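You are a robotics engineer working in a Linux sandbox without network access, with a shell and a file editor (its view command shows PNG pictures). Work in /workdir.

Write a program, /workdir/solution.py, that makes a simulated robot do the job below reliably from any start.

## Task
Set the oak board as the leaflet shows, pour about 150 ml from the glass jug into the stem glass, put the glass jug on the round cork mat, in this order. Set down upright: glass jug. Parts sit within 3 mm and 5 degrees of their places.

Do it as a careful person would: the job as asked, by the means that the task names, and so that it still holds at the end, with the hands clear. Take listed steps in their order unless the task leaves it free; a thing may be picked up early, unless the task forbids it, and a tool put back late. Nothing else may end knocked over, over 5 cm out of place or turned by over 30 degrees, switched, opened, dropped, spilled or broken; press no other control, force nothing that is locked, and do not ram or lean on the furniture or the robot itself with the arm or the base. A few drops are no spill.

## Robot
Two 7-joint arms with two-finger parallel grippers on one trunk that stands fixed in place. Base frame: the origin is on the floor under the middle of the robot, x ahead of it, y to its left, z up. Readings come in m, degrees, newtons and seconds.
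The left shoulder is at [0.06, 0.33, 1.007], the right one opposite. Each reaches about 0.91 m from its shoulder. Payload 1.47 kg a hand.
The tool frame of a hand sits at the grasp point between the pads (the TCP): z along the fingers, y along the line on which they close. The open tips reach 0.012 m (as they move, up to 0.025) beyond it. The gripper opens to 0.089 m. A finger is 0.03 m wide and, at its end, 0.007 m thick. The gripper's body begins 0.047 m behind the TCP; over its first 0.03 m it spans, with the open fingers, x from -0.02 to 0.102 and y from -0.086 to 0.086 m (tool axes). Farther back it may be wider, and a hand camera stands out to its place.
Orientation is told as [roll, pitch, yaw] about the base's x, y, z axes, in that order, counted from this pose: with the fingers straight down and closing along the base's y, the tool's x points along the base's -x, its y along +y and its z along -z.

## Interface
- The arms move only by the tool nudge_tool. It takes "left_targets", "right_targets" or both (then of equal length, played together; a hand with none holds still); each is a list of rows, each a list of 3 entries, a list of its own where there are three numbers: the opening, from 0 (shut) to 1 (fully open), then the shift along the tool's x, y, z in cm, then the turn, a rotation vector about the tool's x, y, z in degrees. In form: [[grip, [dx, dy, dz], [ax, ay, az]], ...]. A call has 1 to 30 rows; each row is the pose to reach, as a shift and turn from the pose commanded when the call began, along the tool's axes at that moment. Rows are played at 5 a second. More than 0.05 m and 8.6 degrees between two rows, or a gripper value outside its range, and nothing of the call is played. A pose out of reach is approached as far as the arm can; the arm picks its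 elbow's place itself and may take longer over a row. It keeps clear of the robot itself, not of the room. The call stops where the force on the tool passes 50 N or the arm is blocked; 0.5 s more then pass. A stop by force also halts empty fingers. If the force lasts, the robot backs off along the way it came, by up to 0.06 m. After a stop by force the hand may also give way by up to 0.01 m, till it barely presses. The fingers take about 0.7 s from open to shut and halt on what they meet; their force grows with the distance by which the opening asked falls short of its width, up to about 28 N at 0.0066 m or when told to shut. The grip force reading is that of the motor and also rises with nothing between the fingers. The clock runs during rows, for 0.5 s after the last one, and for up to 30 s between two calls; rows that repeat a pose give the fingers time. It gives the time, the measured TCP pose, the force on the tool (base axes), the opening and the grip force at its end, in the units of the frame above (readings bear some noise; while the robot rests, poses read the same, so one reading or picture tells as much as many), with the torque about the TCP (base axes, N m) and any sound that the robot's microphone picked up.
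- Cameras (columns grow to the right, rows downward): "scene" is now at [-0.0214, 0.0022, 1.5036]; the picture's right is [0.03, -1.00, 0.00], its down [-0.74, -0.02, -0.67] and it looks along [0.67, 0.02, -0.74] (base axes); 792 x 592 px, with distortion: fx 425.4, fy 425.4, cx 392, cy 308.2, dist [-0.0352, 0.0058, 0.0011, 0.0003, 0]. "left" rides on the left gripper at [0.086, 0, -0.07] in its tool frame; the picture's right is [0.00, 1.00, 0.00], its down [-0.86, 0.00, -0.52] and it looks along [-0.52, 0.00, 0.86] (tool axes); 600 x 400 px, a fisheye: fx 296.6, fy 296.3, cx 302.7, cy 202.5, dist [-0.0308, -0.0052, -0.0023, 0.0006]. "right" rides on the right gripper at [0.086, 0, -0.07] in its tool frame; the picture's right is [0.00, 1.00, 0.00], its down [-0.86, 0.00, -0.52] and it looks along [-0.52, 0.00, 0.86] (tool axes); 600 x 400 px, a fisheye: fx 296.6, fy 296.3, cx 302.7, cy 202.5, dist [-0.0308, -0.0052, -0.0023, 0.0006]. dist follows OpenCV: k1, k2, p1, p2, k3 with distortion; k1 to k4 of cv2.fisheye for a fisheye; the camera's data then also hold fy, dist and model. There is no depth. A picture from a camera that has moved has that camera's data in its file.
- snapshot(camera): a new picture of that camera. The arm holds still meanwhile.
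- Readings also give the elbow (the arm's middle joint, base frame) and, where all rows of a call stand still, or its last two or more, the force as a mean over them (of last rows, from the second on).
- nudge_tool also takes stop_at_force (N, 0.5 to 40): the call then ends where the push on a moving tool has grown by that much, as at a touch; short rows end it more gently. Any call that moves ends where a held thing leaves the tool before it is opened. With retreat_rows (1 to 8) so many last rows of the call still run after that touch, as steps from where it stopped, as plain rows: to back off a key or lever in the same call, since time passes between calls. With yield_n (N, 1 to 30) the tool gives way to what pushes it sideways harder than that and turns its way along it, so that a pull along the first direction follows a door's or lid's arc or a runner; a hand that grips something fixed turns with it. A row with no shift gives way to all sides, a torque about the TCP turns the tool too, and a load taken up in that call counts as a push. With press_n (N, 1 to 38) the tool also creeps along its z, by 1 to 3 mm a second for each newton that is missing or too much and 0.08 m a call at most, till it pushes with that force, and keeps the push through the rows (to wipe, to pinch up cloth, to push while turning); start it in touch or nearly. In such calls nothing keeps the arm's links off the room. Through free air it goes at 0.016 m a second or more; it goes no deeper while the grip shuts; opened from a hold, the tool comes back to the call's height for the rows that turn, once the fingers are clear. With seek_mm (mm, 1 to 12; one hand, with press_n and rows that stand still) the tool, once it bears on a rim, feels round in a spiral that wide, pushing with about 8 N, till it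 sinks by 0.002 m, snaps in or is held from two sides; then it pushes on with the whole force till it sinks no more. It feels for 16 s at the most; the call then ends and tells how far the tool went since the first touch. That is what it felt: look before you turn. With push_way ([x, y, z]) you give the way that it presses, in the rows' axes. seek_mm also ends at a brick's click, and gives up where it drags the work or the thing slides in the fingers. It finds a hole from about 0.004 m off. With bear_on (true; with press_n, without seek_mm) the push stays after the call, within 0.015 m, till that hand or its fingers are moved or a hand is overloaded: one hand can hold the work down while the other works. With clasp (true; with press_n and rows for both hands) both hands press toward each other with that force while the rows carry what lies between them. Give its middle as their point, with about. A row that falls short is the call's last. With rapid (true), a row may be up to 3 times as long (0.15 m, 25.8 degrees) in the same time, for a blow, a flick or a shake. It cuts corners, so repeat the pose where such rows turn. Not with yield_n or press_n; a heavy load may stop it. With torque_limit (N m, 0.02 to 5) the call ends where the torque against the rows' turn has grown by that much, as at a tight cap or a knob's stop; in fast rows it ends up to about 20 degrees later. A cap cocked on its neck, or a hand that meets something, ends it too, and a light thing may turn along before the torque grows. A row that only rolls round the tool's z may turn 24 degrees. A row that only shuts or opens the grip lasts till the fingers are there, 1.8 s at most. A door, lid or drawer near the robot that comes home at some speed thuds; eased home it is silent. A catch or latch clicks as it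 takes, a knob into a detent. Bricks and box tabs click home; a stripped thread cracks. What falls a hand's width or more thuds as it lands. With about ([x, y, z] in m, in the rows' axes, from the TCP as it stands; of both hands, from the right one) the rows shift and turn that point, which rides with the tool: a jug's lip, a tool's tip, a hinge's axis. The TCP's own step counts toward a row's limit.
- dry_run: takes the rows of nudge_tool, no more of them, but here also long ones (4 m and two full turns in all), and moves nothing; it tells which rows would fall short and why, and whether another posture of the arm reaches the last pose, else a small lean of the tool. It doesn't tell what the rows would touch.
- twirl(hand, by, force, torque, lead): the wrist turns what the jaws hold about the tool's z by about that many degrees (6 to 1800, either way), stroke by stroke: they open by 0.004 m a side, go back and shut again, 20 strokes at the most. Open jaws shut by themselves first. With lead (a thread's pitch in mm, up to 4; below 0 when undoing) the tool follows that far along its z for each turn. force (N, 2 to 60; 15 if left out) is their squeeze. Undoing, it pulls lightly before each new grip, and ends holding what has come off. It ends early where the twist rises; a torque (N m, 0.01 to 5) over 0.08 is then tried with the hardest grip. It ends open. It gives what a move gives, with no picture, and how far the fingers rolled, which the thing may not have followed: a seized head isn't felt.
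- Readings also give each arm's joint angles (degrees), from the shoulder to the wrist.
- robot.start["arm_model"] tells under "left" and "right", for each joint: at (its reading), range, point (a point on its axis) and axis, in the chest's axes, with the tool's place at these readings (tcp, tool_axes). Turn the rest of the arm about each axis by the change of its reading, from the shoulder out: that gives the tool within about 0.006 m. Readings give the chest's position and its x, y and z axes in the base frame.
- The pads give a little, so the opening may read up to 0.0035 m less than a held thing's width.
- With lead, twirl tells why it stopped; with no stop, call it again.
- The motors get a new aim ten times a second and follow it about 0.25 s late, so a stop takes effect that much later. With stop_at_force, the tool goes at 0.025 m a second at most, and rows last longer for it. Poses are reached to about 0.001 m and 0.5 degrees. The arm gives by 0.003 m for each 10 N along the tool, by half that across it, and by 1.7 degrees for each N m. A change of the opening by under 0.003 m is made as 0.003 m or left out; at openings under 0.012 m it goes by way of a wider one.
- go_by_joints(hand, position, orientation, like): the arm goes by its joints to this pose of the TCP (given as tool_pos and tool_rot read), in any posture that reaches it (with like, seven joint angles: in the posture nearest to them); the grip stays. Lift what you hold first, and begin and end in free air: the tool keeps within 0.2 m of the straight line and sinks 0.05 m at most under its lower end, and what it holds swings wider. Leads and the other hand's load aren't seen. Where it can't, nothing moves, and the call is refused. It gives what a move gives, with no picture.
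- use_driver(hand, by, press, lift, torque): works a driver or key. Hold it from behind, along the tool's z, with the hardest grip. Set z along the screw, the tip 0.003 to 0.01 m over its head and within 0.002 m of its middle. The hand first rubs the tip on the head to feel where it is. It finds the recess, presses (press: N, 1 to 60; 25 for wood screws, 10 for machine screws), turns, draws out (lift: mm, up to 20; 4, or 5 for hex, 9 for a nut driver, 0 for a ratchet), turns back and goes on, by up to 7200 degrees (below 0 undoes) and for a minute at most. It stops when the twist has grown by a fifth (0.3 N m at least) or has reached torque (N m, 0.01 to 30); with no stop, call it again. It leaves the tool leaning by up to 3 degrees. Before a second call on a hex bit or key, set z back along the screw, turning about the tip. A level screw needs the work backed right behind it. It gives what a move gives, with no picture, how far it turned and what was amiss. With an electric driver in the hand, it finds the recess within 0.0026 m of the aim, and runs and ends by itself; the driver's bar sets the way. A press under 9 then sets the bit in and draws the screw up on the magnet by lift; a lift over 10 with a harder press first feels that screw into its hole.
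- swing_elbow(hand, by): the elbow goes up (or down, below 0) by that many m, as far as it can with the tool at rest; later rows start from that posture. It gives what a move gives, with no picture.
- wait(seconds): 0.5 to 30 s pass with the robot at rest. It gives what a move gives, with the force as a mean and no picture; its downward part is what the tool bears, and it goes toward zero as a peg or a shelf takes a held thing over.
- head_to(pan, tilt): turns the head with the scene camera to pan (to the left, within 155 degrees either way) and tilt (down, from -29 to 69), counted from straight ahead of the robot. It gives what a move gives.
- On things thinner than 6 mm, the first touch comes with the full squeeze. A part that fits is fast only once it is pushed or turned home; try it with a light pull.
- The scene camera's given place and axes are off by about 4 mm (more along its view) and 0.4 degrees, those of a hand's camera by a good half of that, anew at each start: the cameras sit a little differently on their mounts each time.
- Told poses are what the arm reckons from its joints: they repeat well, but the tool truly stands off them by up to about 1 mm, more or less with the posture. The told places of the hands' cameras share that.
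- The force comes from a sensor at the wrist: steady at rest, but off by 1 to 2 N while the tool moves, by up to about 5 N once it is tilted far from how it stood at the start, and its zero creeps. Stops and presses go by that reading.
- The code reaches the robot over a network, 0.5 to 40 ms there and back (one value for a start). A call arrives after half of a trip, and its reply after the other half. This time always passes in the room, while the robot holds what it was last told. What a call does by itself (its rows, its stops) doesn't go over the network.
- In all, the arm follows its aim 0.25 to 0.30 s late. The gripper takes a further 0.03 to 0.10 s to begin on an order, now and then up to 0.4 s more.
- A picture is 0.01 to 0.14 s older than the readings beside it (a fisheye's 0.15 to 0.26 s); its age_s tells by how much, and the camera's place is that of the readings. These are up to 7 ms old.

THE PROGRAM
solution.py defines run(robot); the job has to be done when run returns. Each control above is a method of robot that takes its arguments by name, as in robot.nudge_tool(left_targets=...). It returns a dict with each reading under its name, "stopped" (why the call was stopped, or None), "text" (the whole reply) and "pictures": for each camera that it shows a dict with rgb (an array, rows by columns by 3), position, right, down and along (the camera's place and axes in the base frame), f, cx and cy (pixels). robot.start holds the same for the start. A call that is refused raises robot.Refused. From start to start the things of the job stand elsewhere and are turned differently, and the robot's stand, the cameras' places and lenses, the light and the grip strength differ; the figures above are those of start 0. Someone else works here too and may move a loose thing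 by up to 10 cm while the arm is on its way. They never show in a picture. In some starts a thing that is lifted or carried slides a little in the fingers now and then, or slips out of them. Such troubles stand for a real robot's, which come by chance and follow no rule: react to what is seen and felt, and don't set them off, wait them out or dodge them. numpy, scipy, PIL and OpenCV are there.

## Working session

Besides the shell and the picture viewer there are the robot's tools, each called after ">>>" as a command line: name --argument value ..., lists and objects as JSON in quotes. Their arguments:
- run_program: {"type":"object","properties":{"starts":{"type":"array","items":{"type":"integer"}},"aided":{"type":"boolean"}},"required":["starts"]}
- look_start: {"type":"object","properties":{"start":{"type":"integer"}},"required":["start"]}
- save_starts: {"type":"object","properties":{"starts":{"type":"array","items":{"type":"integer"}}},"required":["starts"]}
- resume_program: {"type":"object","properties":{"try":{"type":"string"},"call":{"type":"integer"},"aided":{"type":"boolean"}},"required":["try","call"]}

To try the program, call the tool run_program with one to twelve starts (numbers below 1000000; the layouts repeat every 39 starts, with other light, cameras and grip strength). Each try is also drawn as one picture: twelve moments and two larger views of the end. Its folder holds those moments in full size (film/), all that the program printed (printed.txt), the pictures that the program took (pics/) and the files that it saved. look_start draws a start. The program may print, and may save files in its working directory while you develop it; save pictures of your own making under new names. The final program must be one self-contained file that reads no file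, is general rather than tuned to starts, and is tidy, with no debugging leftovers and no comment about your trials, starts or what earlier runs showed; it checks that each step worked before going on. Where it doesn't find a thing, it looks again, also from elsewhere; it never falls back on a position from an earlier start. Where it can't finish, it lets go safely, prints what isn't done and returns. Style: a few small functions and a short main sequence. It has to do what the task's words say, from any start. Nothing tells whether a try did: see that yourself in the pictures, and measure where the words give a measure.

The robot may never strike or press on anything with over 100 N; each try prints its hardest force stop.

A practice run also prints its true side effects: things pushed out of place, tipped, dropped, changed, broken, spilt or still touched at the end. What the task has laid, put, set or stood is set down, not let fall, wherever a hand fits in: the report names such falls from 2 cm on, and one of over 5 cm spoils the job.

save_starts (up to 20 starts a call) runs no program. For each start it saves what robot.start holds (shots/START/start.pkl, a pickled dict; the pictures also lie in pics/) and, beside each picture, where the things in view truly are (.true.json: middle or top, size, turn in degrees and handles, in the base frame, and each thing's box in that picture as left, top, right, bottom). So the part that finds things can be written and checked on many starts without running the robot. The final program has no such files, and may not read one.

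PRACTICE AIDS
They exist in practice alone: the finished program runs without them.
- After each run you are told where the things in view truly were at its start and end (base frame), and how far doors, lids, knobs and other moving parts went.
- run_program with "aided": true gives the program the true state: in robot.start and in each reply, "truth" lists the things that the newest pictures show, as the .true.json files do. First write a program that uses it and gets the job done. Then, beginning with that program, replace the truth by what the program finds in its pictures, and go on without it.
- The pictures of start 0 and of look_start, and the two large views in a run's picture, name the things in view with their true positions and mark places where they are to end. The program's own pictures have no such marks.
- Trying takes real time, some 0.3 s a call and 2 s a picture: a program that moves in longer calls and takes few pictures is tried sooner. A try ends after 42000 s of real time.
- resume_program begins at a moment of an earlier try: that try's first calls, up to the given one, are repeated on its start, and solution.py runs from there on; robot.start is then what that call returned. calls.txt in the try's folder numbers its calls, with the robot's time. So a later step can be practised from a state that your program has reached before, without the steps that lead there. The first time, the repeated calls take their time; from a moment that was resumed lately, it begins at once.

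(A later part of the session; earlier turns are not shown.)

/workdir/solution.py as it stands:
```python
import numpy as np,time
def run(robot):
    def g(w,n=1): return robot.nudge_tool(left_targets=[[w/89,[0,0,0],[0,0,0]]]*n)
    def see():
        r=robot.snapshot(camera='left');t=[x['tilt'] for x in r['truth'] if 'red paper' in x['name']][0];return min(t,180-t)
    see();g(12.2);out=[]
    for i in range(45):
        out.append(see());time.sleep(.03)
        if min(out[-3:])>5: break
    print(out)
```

```bash
cd /workdir && ls && cat build.sh && wc -l src/*.py
```

```text
__pycache__
an.py
an2.py
base0.py
build.sh
cal1.py
cal2.py
cal3.py
cal4.py
cam.py
collect.py
collect2.py
dbg.py
det.py
dev1.py
devlog.py
e1.py
ed.py
exp1.py
exp2.py
exp3.py
exp4.py
exp5.py
exp6.py
fake.py
film.py
fs.py
gl.py
handle_test.py
holds.py
jg.py
kin.py
lean.py
lg.sh
lib.py
lv.py
lv2.py
meas.py
meas2.py
mont.py
o.py
only.py
ortho.py
pics
pr.py
q.py
runs
sg.sh
shots
show.py
sl.py
sol_exp2.py
solution.py
src
src_bak1
src_bak2
src_bak3
src_bak4
st.py
start0
t.out
t.py
t2.py
td.py
tr.sh
v
wt.py
wv.py
wz.py
#!/bin/sh
# build.sh [dev tails...]
cd /workdir; cat src/*.py "$@" > solution.py; python3 solution.py && wc -l solution.py
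  121 src/10_geometry.py
  138 src/20_vision.py
  125 src/22_shapes.py
  101 src/30_arm.py
  189 src/35_motion.py
  277 src/38_things.py
  218 src/40_table.py
  134 src/50_plan.py
  298 src/60_job.py
 1601 total
```

```bash
cd /workdir && cat src/10_geometry.py src/20_vision.py src/22_shapes.py
```

```text
"""Set the smoothie board as its leaflet shows, pour 150 ml, put the jug on the cork mat.

Lengths are in metres. A pose is a 4 x 4 matrix in the base frame; most helpers take stacks of them.
"""
from collections import namedtuple
from copy import copy
from functools import partial
from itertools import product

import cv2
import numpy as np
from numpy.linalg import inv, norm
from scipy.optimize import least_squares
from scipy.spatial import cKDTree
from scipy.spatial.transform import Rotation


class Trouble(Exception):
    """A step did not work. The message tells what was seen or felt; stray is a thing that has to be looked for."""

    def __init__(self, message, stray=None):
        super().__init__(message)
        self.stray = stray


# ---------------------------------------------------------------- geometry

def pose(rotvec=(0, 0, 0), place=(0, 0, 0)):
    rotvec, place = np.broadcast_arrays(np.asarray(rotvec, float), np.asarray(place, float))
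    out = np.zeros(place.shape[:-1] + (4, 4))
    out[..., :3, :3] = Rotation.from_rotvec(rotvec.reshape(-1, 3).copy()).as_matrix().reshape(place.shape + (3,))
    out[..., :3, 3], out[..., 3, 3] = place, 1
    return out


def shift(x=0.0, y=0.0, z=0.0):
    return pose(place=np.stack(np.broadcast_arrays(x, y, z), -1))


def turn(axis, degrees):
    return pose(np.radians(degrees)[..., None] * np.eye(3)["xyz".index(axis)])


def rotvec_of(poses):
    return Rotation.from_matrix(poses[..., :3, :3].reshape(-1, 3, 3)).as_rotvec().reshape(poses.shape[:-2] + (3,))


def carry(poses, points):
    """Points given in the frames of poses, told in the outer frame."""
    return points @ np.swapaxes(poses[..., :3, :3], -1, -2) + poses[..., None, :3, 3]


def unit(v):
    return v / (norm(v, axis=-1, keepdims=True) + 1e-12)


def grid(*ranges):
    return [g.ravel() for g in np.meshgrid(*ranges, indexing="ij")]


def apart(a, b):
    """Distance and angle (degrees) between poses."""
    return norm(a[..., :3, 3] - b[..., :3, 3], axis=-1), np.degrees(norm(rotvec_of(inv(a) @ b), axis=-1))


def tilt_of(poses):
    return np.degrees(np.arccos(np.clip(poses[..., 2, 2], -1, 1)))


def upright(placed):
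    """The pose, set straight by the least turn."""
    return pose(np.radians(tilt_of(placed)) * unit(np.cross(placed[:3, 2], (0, 0, 1))), placed[:3, 3]) @ pose(rotvec_of(placed))


def steps(corners, length=0.02, angle=6.0):
    """Poses along straight legs through the corners, without the first corner."""
    out = []
    for a, b in zip(corners, corners[1:]):
        far, wide = apart(a, b)
        count = int(max(np.max(far) / length, np.max(wide) / angle)) + 1
        twist, way = rotvec_of(inv(a) @ b), b[..., :3, 3] - a[..., :3, 3]
        out += [pose(place=way * t) @ a @ pose(twist * t) for t in np.arange(1, count + 1) / count]
    return np.array(out)


def hand_turn(heading, pitch, flip=0):
    """Fingers toward the heading and pitched down; the camera is on top, or below with flip 180."""
    return turn("z", heading) @ turn("y", np.add(pitch, 90)) @ turn("z", np.add(flip, 180))


Solid = namedtuple("Solid", "pose half soft", defaults=[False])  # a soft one is only kept out of where that can be done


def distance(solid, points):
    """Signed distance to a box (three half sizes), a cylinder (radius, half height) or a ball (radius)."""
    local = (points - solid.pose[:3, 3]) @ solid.pose[:3, :3]
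    folded = 4 - len(solid.half)
    local = np.concatenate([norm(local[..., :folded], axis=-1, keepdims=True), local[..., folded:]], -1)
    out = np.abs(local) - solid.half
    return norm(np.maximum(out, 0), axis=-1) + np.minimum(out.max(-1), 0)


def clearance(solids, balls, enough=0.05):
    """Least gap between the solids and each set of balls (x, y, z, radius), counted up to enough."""
    flat = balls.reshape(-1, 4)
    gap = np.full(len(flat), enough)
    for solid in solids:
        offset = flat[:, :3] - solid.pose[:3, 3]
        near = np.einsum("ij,ij->i", offset, offset) < (norm(solid.half) + flat[:, 3] + enough) ** 2
        gap[near] = np.minimum(gap[near], distance(solid, flat[near, :3]) - flat[near, 3])
    return gap.reshape(balls.shape[:-1]).min(-1)


def as_solids(balls):
    return [Solid(pose(place=ball[:3]), ball[3:]) for ball in balls.reshape(-1, 4)]


def carry_balls(poses, balls):
    centres = carry(poses, balls[:, :3])
    return np.concatenate([centres, np.broadcast_to(balls[:, 3:], centres.shape[:-1] + (1,))], -1)


# ---------------------------------------------------------------- seeing

NARROW, WIDE = (5, 3, 2, 1.2, 1.2), (10, 7, 5, 3, 2, 1.2, 1.2)  # pixels searched round an outline, round by round


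class View:
    """A picture with its camera, and a mask of where it is free of the robot's own parts."""

    def __init__(self, picture):
        axes = np.column_stack([picture["right"], picture["down"], picture["along"]])
        self.pose = pose(Rotation.from_matrix(axes).as_rotvec(), picture["position"])
        self.focal, self.centre = np.array([picture["f"], picture["fy"]]), np.array([picture["cx"], picture["cy"]])
        self.bend, self.fisheye = picture["dist"], picture["model"] == "fisheye"
        self.rgb = cv2.GaussianBlur(picture["rgb"].astype(np.float32), (0, 0), 0.6)
        self.soft = np.log(cv2.GaussianBlur(self.rgb, (0, 0), 1.2) + 20)
        self.free = cv2.erode(np.float32(cv2.blur(self.rgb, (5, 5)).max(-1) > 6), np.ones((9, 9)))
        self.free[-32:], self.hole = 0, None

    def pixels(self, local):
        """Pixels of points given in the camera's frame."""
        x, y, z = np.moveaxis(local, -1, 0)
        k = self.bend
        if self.fisheye:
            radius = np.hypot(x, y) + 1e-12
            angle = np.minimum(np.arctan2(radius, z), 1.5)
            scale = angle * np.polyval([k[3], k[2], k[1], k[0], 1], angle ** 2) / radius
            return np.stack([x * scale, y * scale], -1) * self.focal + self.centre
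        x, y = x / np.maximum(z, 0.02), y / np.maximum(z, 0.02)
        square = x * x + y * y
        scale = np.polyval([k[4], k[1], k[0], 1], square) + 2 * k[2] * y + 2 * k[3] * x
        return np.stack([x * scale + k[3] * square, y * scale + k[2] * square], -1) * self.focal + self.centre

    def project(self, points):
        return self.pixels((points - self.pose[:3, 3]) @ self.pose[:3, :3])

    def shows(self, points):
        """Whether points are in free sight; with a hole (middle of its rim, radius), those under it only through it."""
        seen = sample(self.free, self.project(points)) > 0.99
        if self.hole:
            (middle, radius), sight = self.hole, self.pose[:3, 3] - points
            depth = middle[2] - points[..., 2]
            crossing = points + sight * (depth / sight[..., 2])[..., None]
            seen &= (depth < 0) | (norm(crossing - middle, axis=-1) < radius - 0.001)
        return seen

    def hide(self, balls):
        """Mask the hull of the balls."""
        around = unit(np.column_stack(grid(*[(-1, 0, 1)] * 3)))
        local = carry(inv(self.pose), (balls[:, None, :3] + (balls[:, None, 3:] + 0.001) * around).reshape(-1, 3))
        if local[:, 2].min() > 0.02 and (self.fisheye or unit(local)[:, 2].min() > 0.4):
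            cv2.fillConvexPoly(self.free, cv2.convexHull(np.int32(self.pixels(local))), 0)


def sample(image, pixels):
    flat = pixels.reshape(-1, 2).astype(np.float32)
    padded = np.resize(flat, (len(flat) // 1024 + 1, 1024, 2))
    values = cv2.remap(image, padded, None, cv2.INTER_LINEAR).reshape((-1,) + image.shape[2:])
    return values[:len(flat)].reshape(pixels.shape[:-1] + image.shape[2:])


def edge_strength(view, pixels, normals, contrasts, offsets):
    """How strong an edge of the expected contrast (zero: any) is at offsets along each normal."""
    along = normals[..., ::-1] * (1, -1)
    spots = pixels[..., None, :] + offsets[:, None] * normals[..., None, :]
    inner, outer = (sum(sample(view.rgb, spots + (side * normals + t * along)[..., None, :]) for t in (-1.2, 0, 1.2))
                    for side in (-0.8, 0.8))
    step = 2 * (inner - outer) / (inner + outer + 120)
    signed = np.maximum(0, np.sum(step * unit(contrasts)[..., None, :], -1))
    sharp = np.where(contrasts.any(-1)[..., None], signed, norm(step, axis=-1))
    return sharp * (inner + outer + 120).mean(-1) / (inner + outer + 120).mean((-1, -2))[..., None]


def trace(view, shape, placed):
    """A shape's outline, placed in the camera's frame: points, pixels, outward normals and contrasts."""
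    points, tangents, contrasts = shape.outline(inv(placed)[:3, 3])
    pixels = view.pixels(carry(placed, points))
    normals = unit(view.pixels(carry(placed, points + 1e-4 * tangents)) - pixels)[:, ::-1] * (-1, 1)
    seen = view.shows(carry(view.pose @ placed, points))
    return points[seen], pixels[seen], normals[seen], contrasts[seen]


def align(sights, place, spread, spans=NARROW):
    """Fit parameters so that shapes lie on the edges in their views.

    sights are pairs of a view and a shape, place(x, view, shape) gives a shape's pose in the camera's
    frame, spread tells how far each parameter may be off. Gives x and the share of outline that was found.
    """
    spread = np.asarray(spread, float)
    x, share = np.zeros(len(spread)), 0.0
    for span in spans:
        offsets = np.arange(-2 * span, 2 * span + 0.01, 0.1 if span < 2 else 0.5)
        rows, misses, weights = [], [], []
        for view, shape in sights:
            points, pixels, normals, contrasts = trace(view, shape, place(x * spread, view, shape))
            strength = edge_strength(view, pixels, normals, contrasts, offsets)
            peak = (strength >= np.roll(strength, 1, 1)) & (strength > np.roll(strength, -1, 1))
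            peak[:, [0, -1]] = False
            worth = peak * strength ** 2 / (strength ** 2 + shape.faint ** 2)
            best = np.argmax(worth * strength ** 0.5 * np.exp(-0.5 * (offsets / span) ** 2), 1)
            moved = np.array([place((x + 0.01 * e) * spread, view, shape) for e in np.eye(len(x))])
            rows.append(100 * np.sum((view.pixels(carry(moved, points)) - pixels) * normals, -1).T)
            misses.append(offsets[best])
            weights.append(worth[np.arange(len(best)), best])
        rows, misses, weights = map(np.concatenate, (rows, misses, weights))
        step = np.zeros(len(x))
        for slack in (span, span / 2, span / 3, span / 3):
            trust = weights / (1 + ((misses - rows @ step) / slack) ** 2) ** 2
            step = np.linalg.solve(rows.T * trust @ rows + np.eye(len(x)), rows.T * trust @ misses - x)
        x = x + step
        share = np.sum(weights * (np.abs(misses - rows @ step) < 0.9)) / (len(weights) + 5)
    return x * spread, share


def nudge_of(x):
    """The small motion with shift x[:3] and turn x[3:] (degrees)."""
    return pose(np.radians(x[..., 3:6]), x[..., :3])


def likeness(shape, views, poses, count=None):
    """For each pose, how well the colours inside the shape stand out from those beside it (at most 1)."""
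    inside, outside, contrasts = (part[:count] for part in shape.probes)
    total, seen = 0.0, 0.5
    for view in views:
        faced = shape.facing(poses, view.pose[:3, 3])
        a, b = (view.project(carry(faced, points)) for points in (inside, outside))
        free = sample(view.free, a) * sample(view.free, b) > 0.99
        if view.hole:
            free &= view.shows(carry(faced, inside))
        step = np.sum((sample(view.soft, a) - sample(view.soft, b)) * contrasts, -1)
        total, seen = total + np.mean(free * np.clip(step, -1, 1), -1), seen + free.mean(-1)
    return total / seen


def sharpness(shape, views, placed):
    """How much edge lies right under the outline of a shape."""
    strength = np.concatenate([edge_strength(view, *trace(view, shape, inv(view.pose) @ placed)[1:], np.zeros(1)) for view in views])
    return np.sum(strength / (strength + shape.faint)) / (len(strength) + 5)


# ---------------------------------------------------------------- shapes
# A contrast weighs the step in log red, green and blue from beside a thing to inside it; a clear step makes 1.

ANY, DARKER, PALER, GREYER, PINKER = (0, 0, 0), (-0.9, -0.9, -0.9), (0, 0.5, 3), (-3, 0, 2), (1.4, -2.8, 1.4)
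REDDER, GREENER, WARMER, GLASSY, HAZY = np.array([2.2, -2.2, 0]), (-3.5, 3.5, 0), (7, 0, -7), (-10, 0, 14), (-4.5, 0, 14)


def circle(radius, z=0.0, centre=(0, 0)):
    """Points and tangents of a level circle, counter-clockwise as seen from above."""
    a = np.linspace(0, 2 * np.pi, int(1500 * radius) + 8, endpoint=False)
    return (np.column_stack([centre[0] + radius * np.cos(a), centre[1] + radius * np.sin(a), z + 0 * a]),
            np.column_stack([-np.sin(a), np.cos(a), 0 * a]))


def line(a, b, count=8):
    t = (np.arange(count)[:, None] + 0.5) / count
    return a + t * np.subtract(b, a), np.tile(unit(np.subtract(b, a)), (count, 1))


def polyline(corners, step):
    return [np.vstack(part) for part in zip(*(line(a, b, int(norm(b - a) / step)) for a, b in zip(corners, corners[1:])))]


def oblong(frame, width, depth):
    corners = np.array([(-1, 1, 0), (-1, -1, 0), (1, -1, 0), (1, 1, 0), (-1, 1, 0)]) * (width / 2, depth / 2, 0)
    return polyline(carry(frame, corners), (width + depth) / 48)


def mixed(parts, count):
    """So many rows of the parts, in an order that is well spread from the first row on."""
    rows = np.int32((0.3 + 0.618 * np.arange(count)) % 1 * len(parts[0]))
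    return [part[rows] for part in parts]


class Drawing:
    """A shape whose outline is the same from everywhere: strokes of (points, tangents, contrast)."""

    def __init__(self, strokes, faint=0.08):
        self.faint = faint
        self.parts = [np.concatenate([np.broadcast_to(s[i], s[0].shape) for s in strokes]) for i in range(3)]
        points, tangents, contrasts = mixed(self.parts, 80)
        beside = 0.007 * unit(np.cross(tangents, (0, 0, 1)))
        self.probes = points - beside, points + beside, contrasts

    def facing(self, poses, eye):
        return poses

    def outline(self, eye):
        return self.parts


class Plank(Drawing):
    """A slab's top edge and strokes on its top. The sides that face the eye show as a dark band under that edge."""

    def __init__(self, edge, strokes):
        super().__init__([edge, edge, *strokes])
        self.count = len(edge[0])

    def outline(self, eye):
        points, tangents, contrasts = (part.copy() for part in self.parts)
        near = np.flatnonzero(np.cross(tangents, eye - points)[:self.count, 2] < 0)
        points[near, 2], contrasts[near + self.count] = 0, 1
        return points, tangents, contrasts


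OPEN, LINE, CAP, RIM = range(4)


class Lathe:
    """A shape turned about z, from bands of (profile as (z, radius) in mm, contrast, lower end, upper end).
    An end is OPEN (not seen), a LINE on the near side, a solid CAP, or a glass RIM that is seen all round."""

    def __init__(self, bands, faint=0.08, step=0.002):
        self.faint, sides, rings = faint, [], []
        for profile, contrast, *ends in bands:
            z, radius = np.transpose(profile) / 1000
            for i, way, end in zip((0, -1), (-1, 1), ends):
                points, tangents = circle(radius[i], z[i])
                rings.append(np.column_stack([points, tangents, np.tile([way, end, *contrast], (len(points), 1))]))
            run = np.r_[0, np.cumsum(np.hypot(np.diff(z), np.diff(radius)))]
            at = np.arange(0.001, run[-1], step) + [[0], [-0.001], [0.001]]
            z, radius = np.interp(at, run, z), np.interp(at, run, radius)
            slope = (radius[2] - radius[1]) / (z[2] - z[1])
            sides.append(np.column_stack([z[0], radius[0], slope, np.tile(contrast, (len(slope), 1))]))
        self.sides, self.rings = np.vstack(sides), np.vstack(rings)
        rows = np.repeat(mixed([self.sides[self.sides[:, 3:].any(1)]], 34)[0], 2, 0)
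        z, radius, a = rows[:, 0], rows[:, 1], np.radians(np.resize([70, -70, 25, -25], len(rows)))
        inner, outer = 0.92 * radius - 0.002, np.sign(a) * (radius + 0.007)
        self.probes = np.column_stack([inner * np.cos(a), inner * np.sin(a), z]), np.column_stack([0 * z, outer, z]), rows[:, 3:]

    def facing(self, poses, eye):
        """The poses, spun so that their x points toward the eye."""
        toward = np.einsum("...ij,...i->...j", poses[..., :3, :2], eye - poses[..., :3, 3])
        return poses @ turn("z", np.degrees(np.arctan2(toward[..., 1], toward[..., 0])))

    def outline(self, eye):
        z, radius, slope = self.sides[:, :3].T
        cosine = (radius + slope * (eye[2] - z)) / (np.hypot(*eye[:2]) + 1e-9)
        shown = np.abs(cosine) < 1
        strokes = []
        for side in (1, -1):
            a = np.arctan2(eye[1], eye[0]) + side * np.arccos(cosine[shown])
            points = np.column_stack([radius[shown] * np.cos(a), radius[shown] * np.sin(a), z[shown]])
            outward = np.column_stack([np.cos(a), np.sin(a), -slope[shown]])
            strokes.append((points, unit(np.cross(eye - points, outward)), self.sides[shown, 3:]))
        points, tangents, (way, end) = self.rings[:, :3], self.rings[:, 3:6], self.rings[:, 6:8].T
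        sight = unit(eye - points)
        near, bare = np.sum(sight[:, :2] * unit(points[:, :2]), 1), (end == CAP) & (way * sight[:, 2] > 0)
        contrasts = self.rings[:, 8:] * np.where((end == RIM) | bare & (near > 0), 0, -way * np.sign(near))[:, None]
        shown = (end == RIM) | bare | (end != OPEN) & (near > 0.1)
        strokes.append((points[shown], tangents[shown], contrasts[shown]))
        return [np.concatenate(part) for part in zip(*strokes)]


class Lump(Lathe):
    """A convex turned shape of one colour: only its silhouette shows."""

    def outline(self, eye):
        sight = unit(eye - (0, 0, self.sides[:, 0].mean()))
        outward = unit(circle(0.04)[0]) @ np.linalg.svd(sight[None])[2][[1, 2, 0]]
        z, radius = self.sides[np.argmax(self.sides[:, :2] @ [outward[:, 2], norm(outward[:, :2], axis=1)], 0), :2].T
        points = np.column_stack([radius[:, None] * unit(outward[:, :2]), z])
        return points, np.cross(sight, outward), np.tile(self.sides[0, 3:], (len(z), 1))
```

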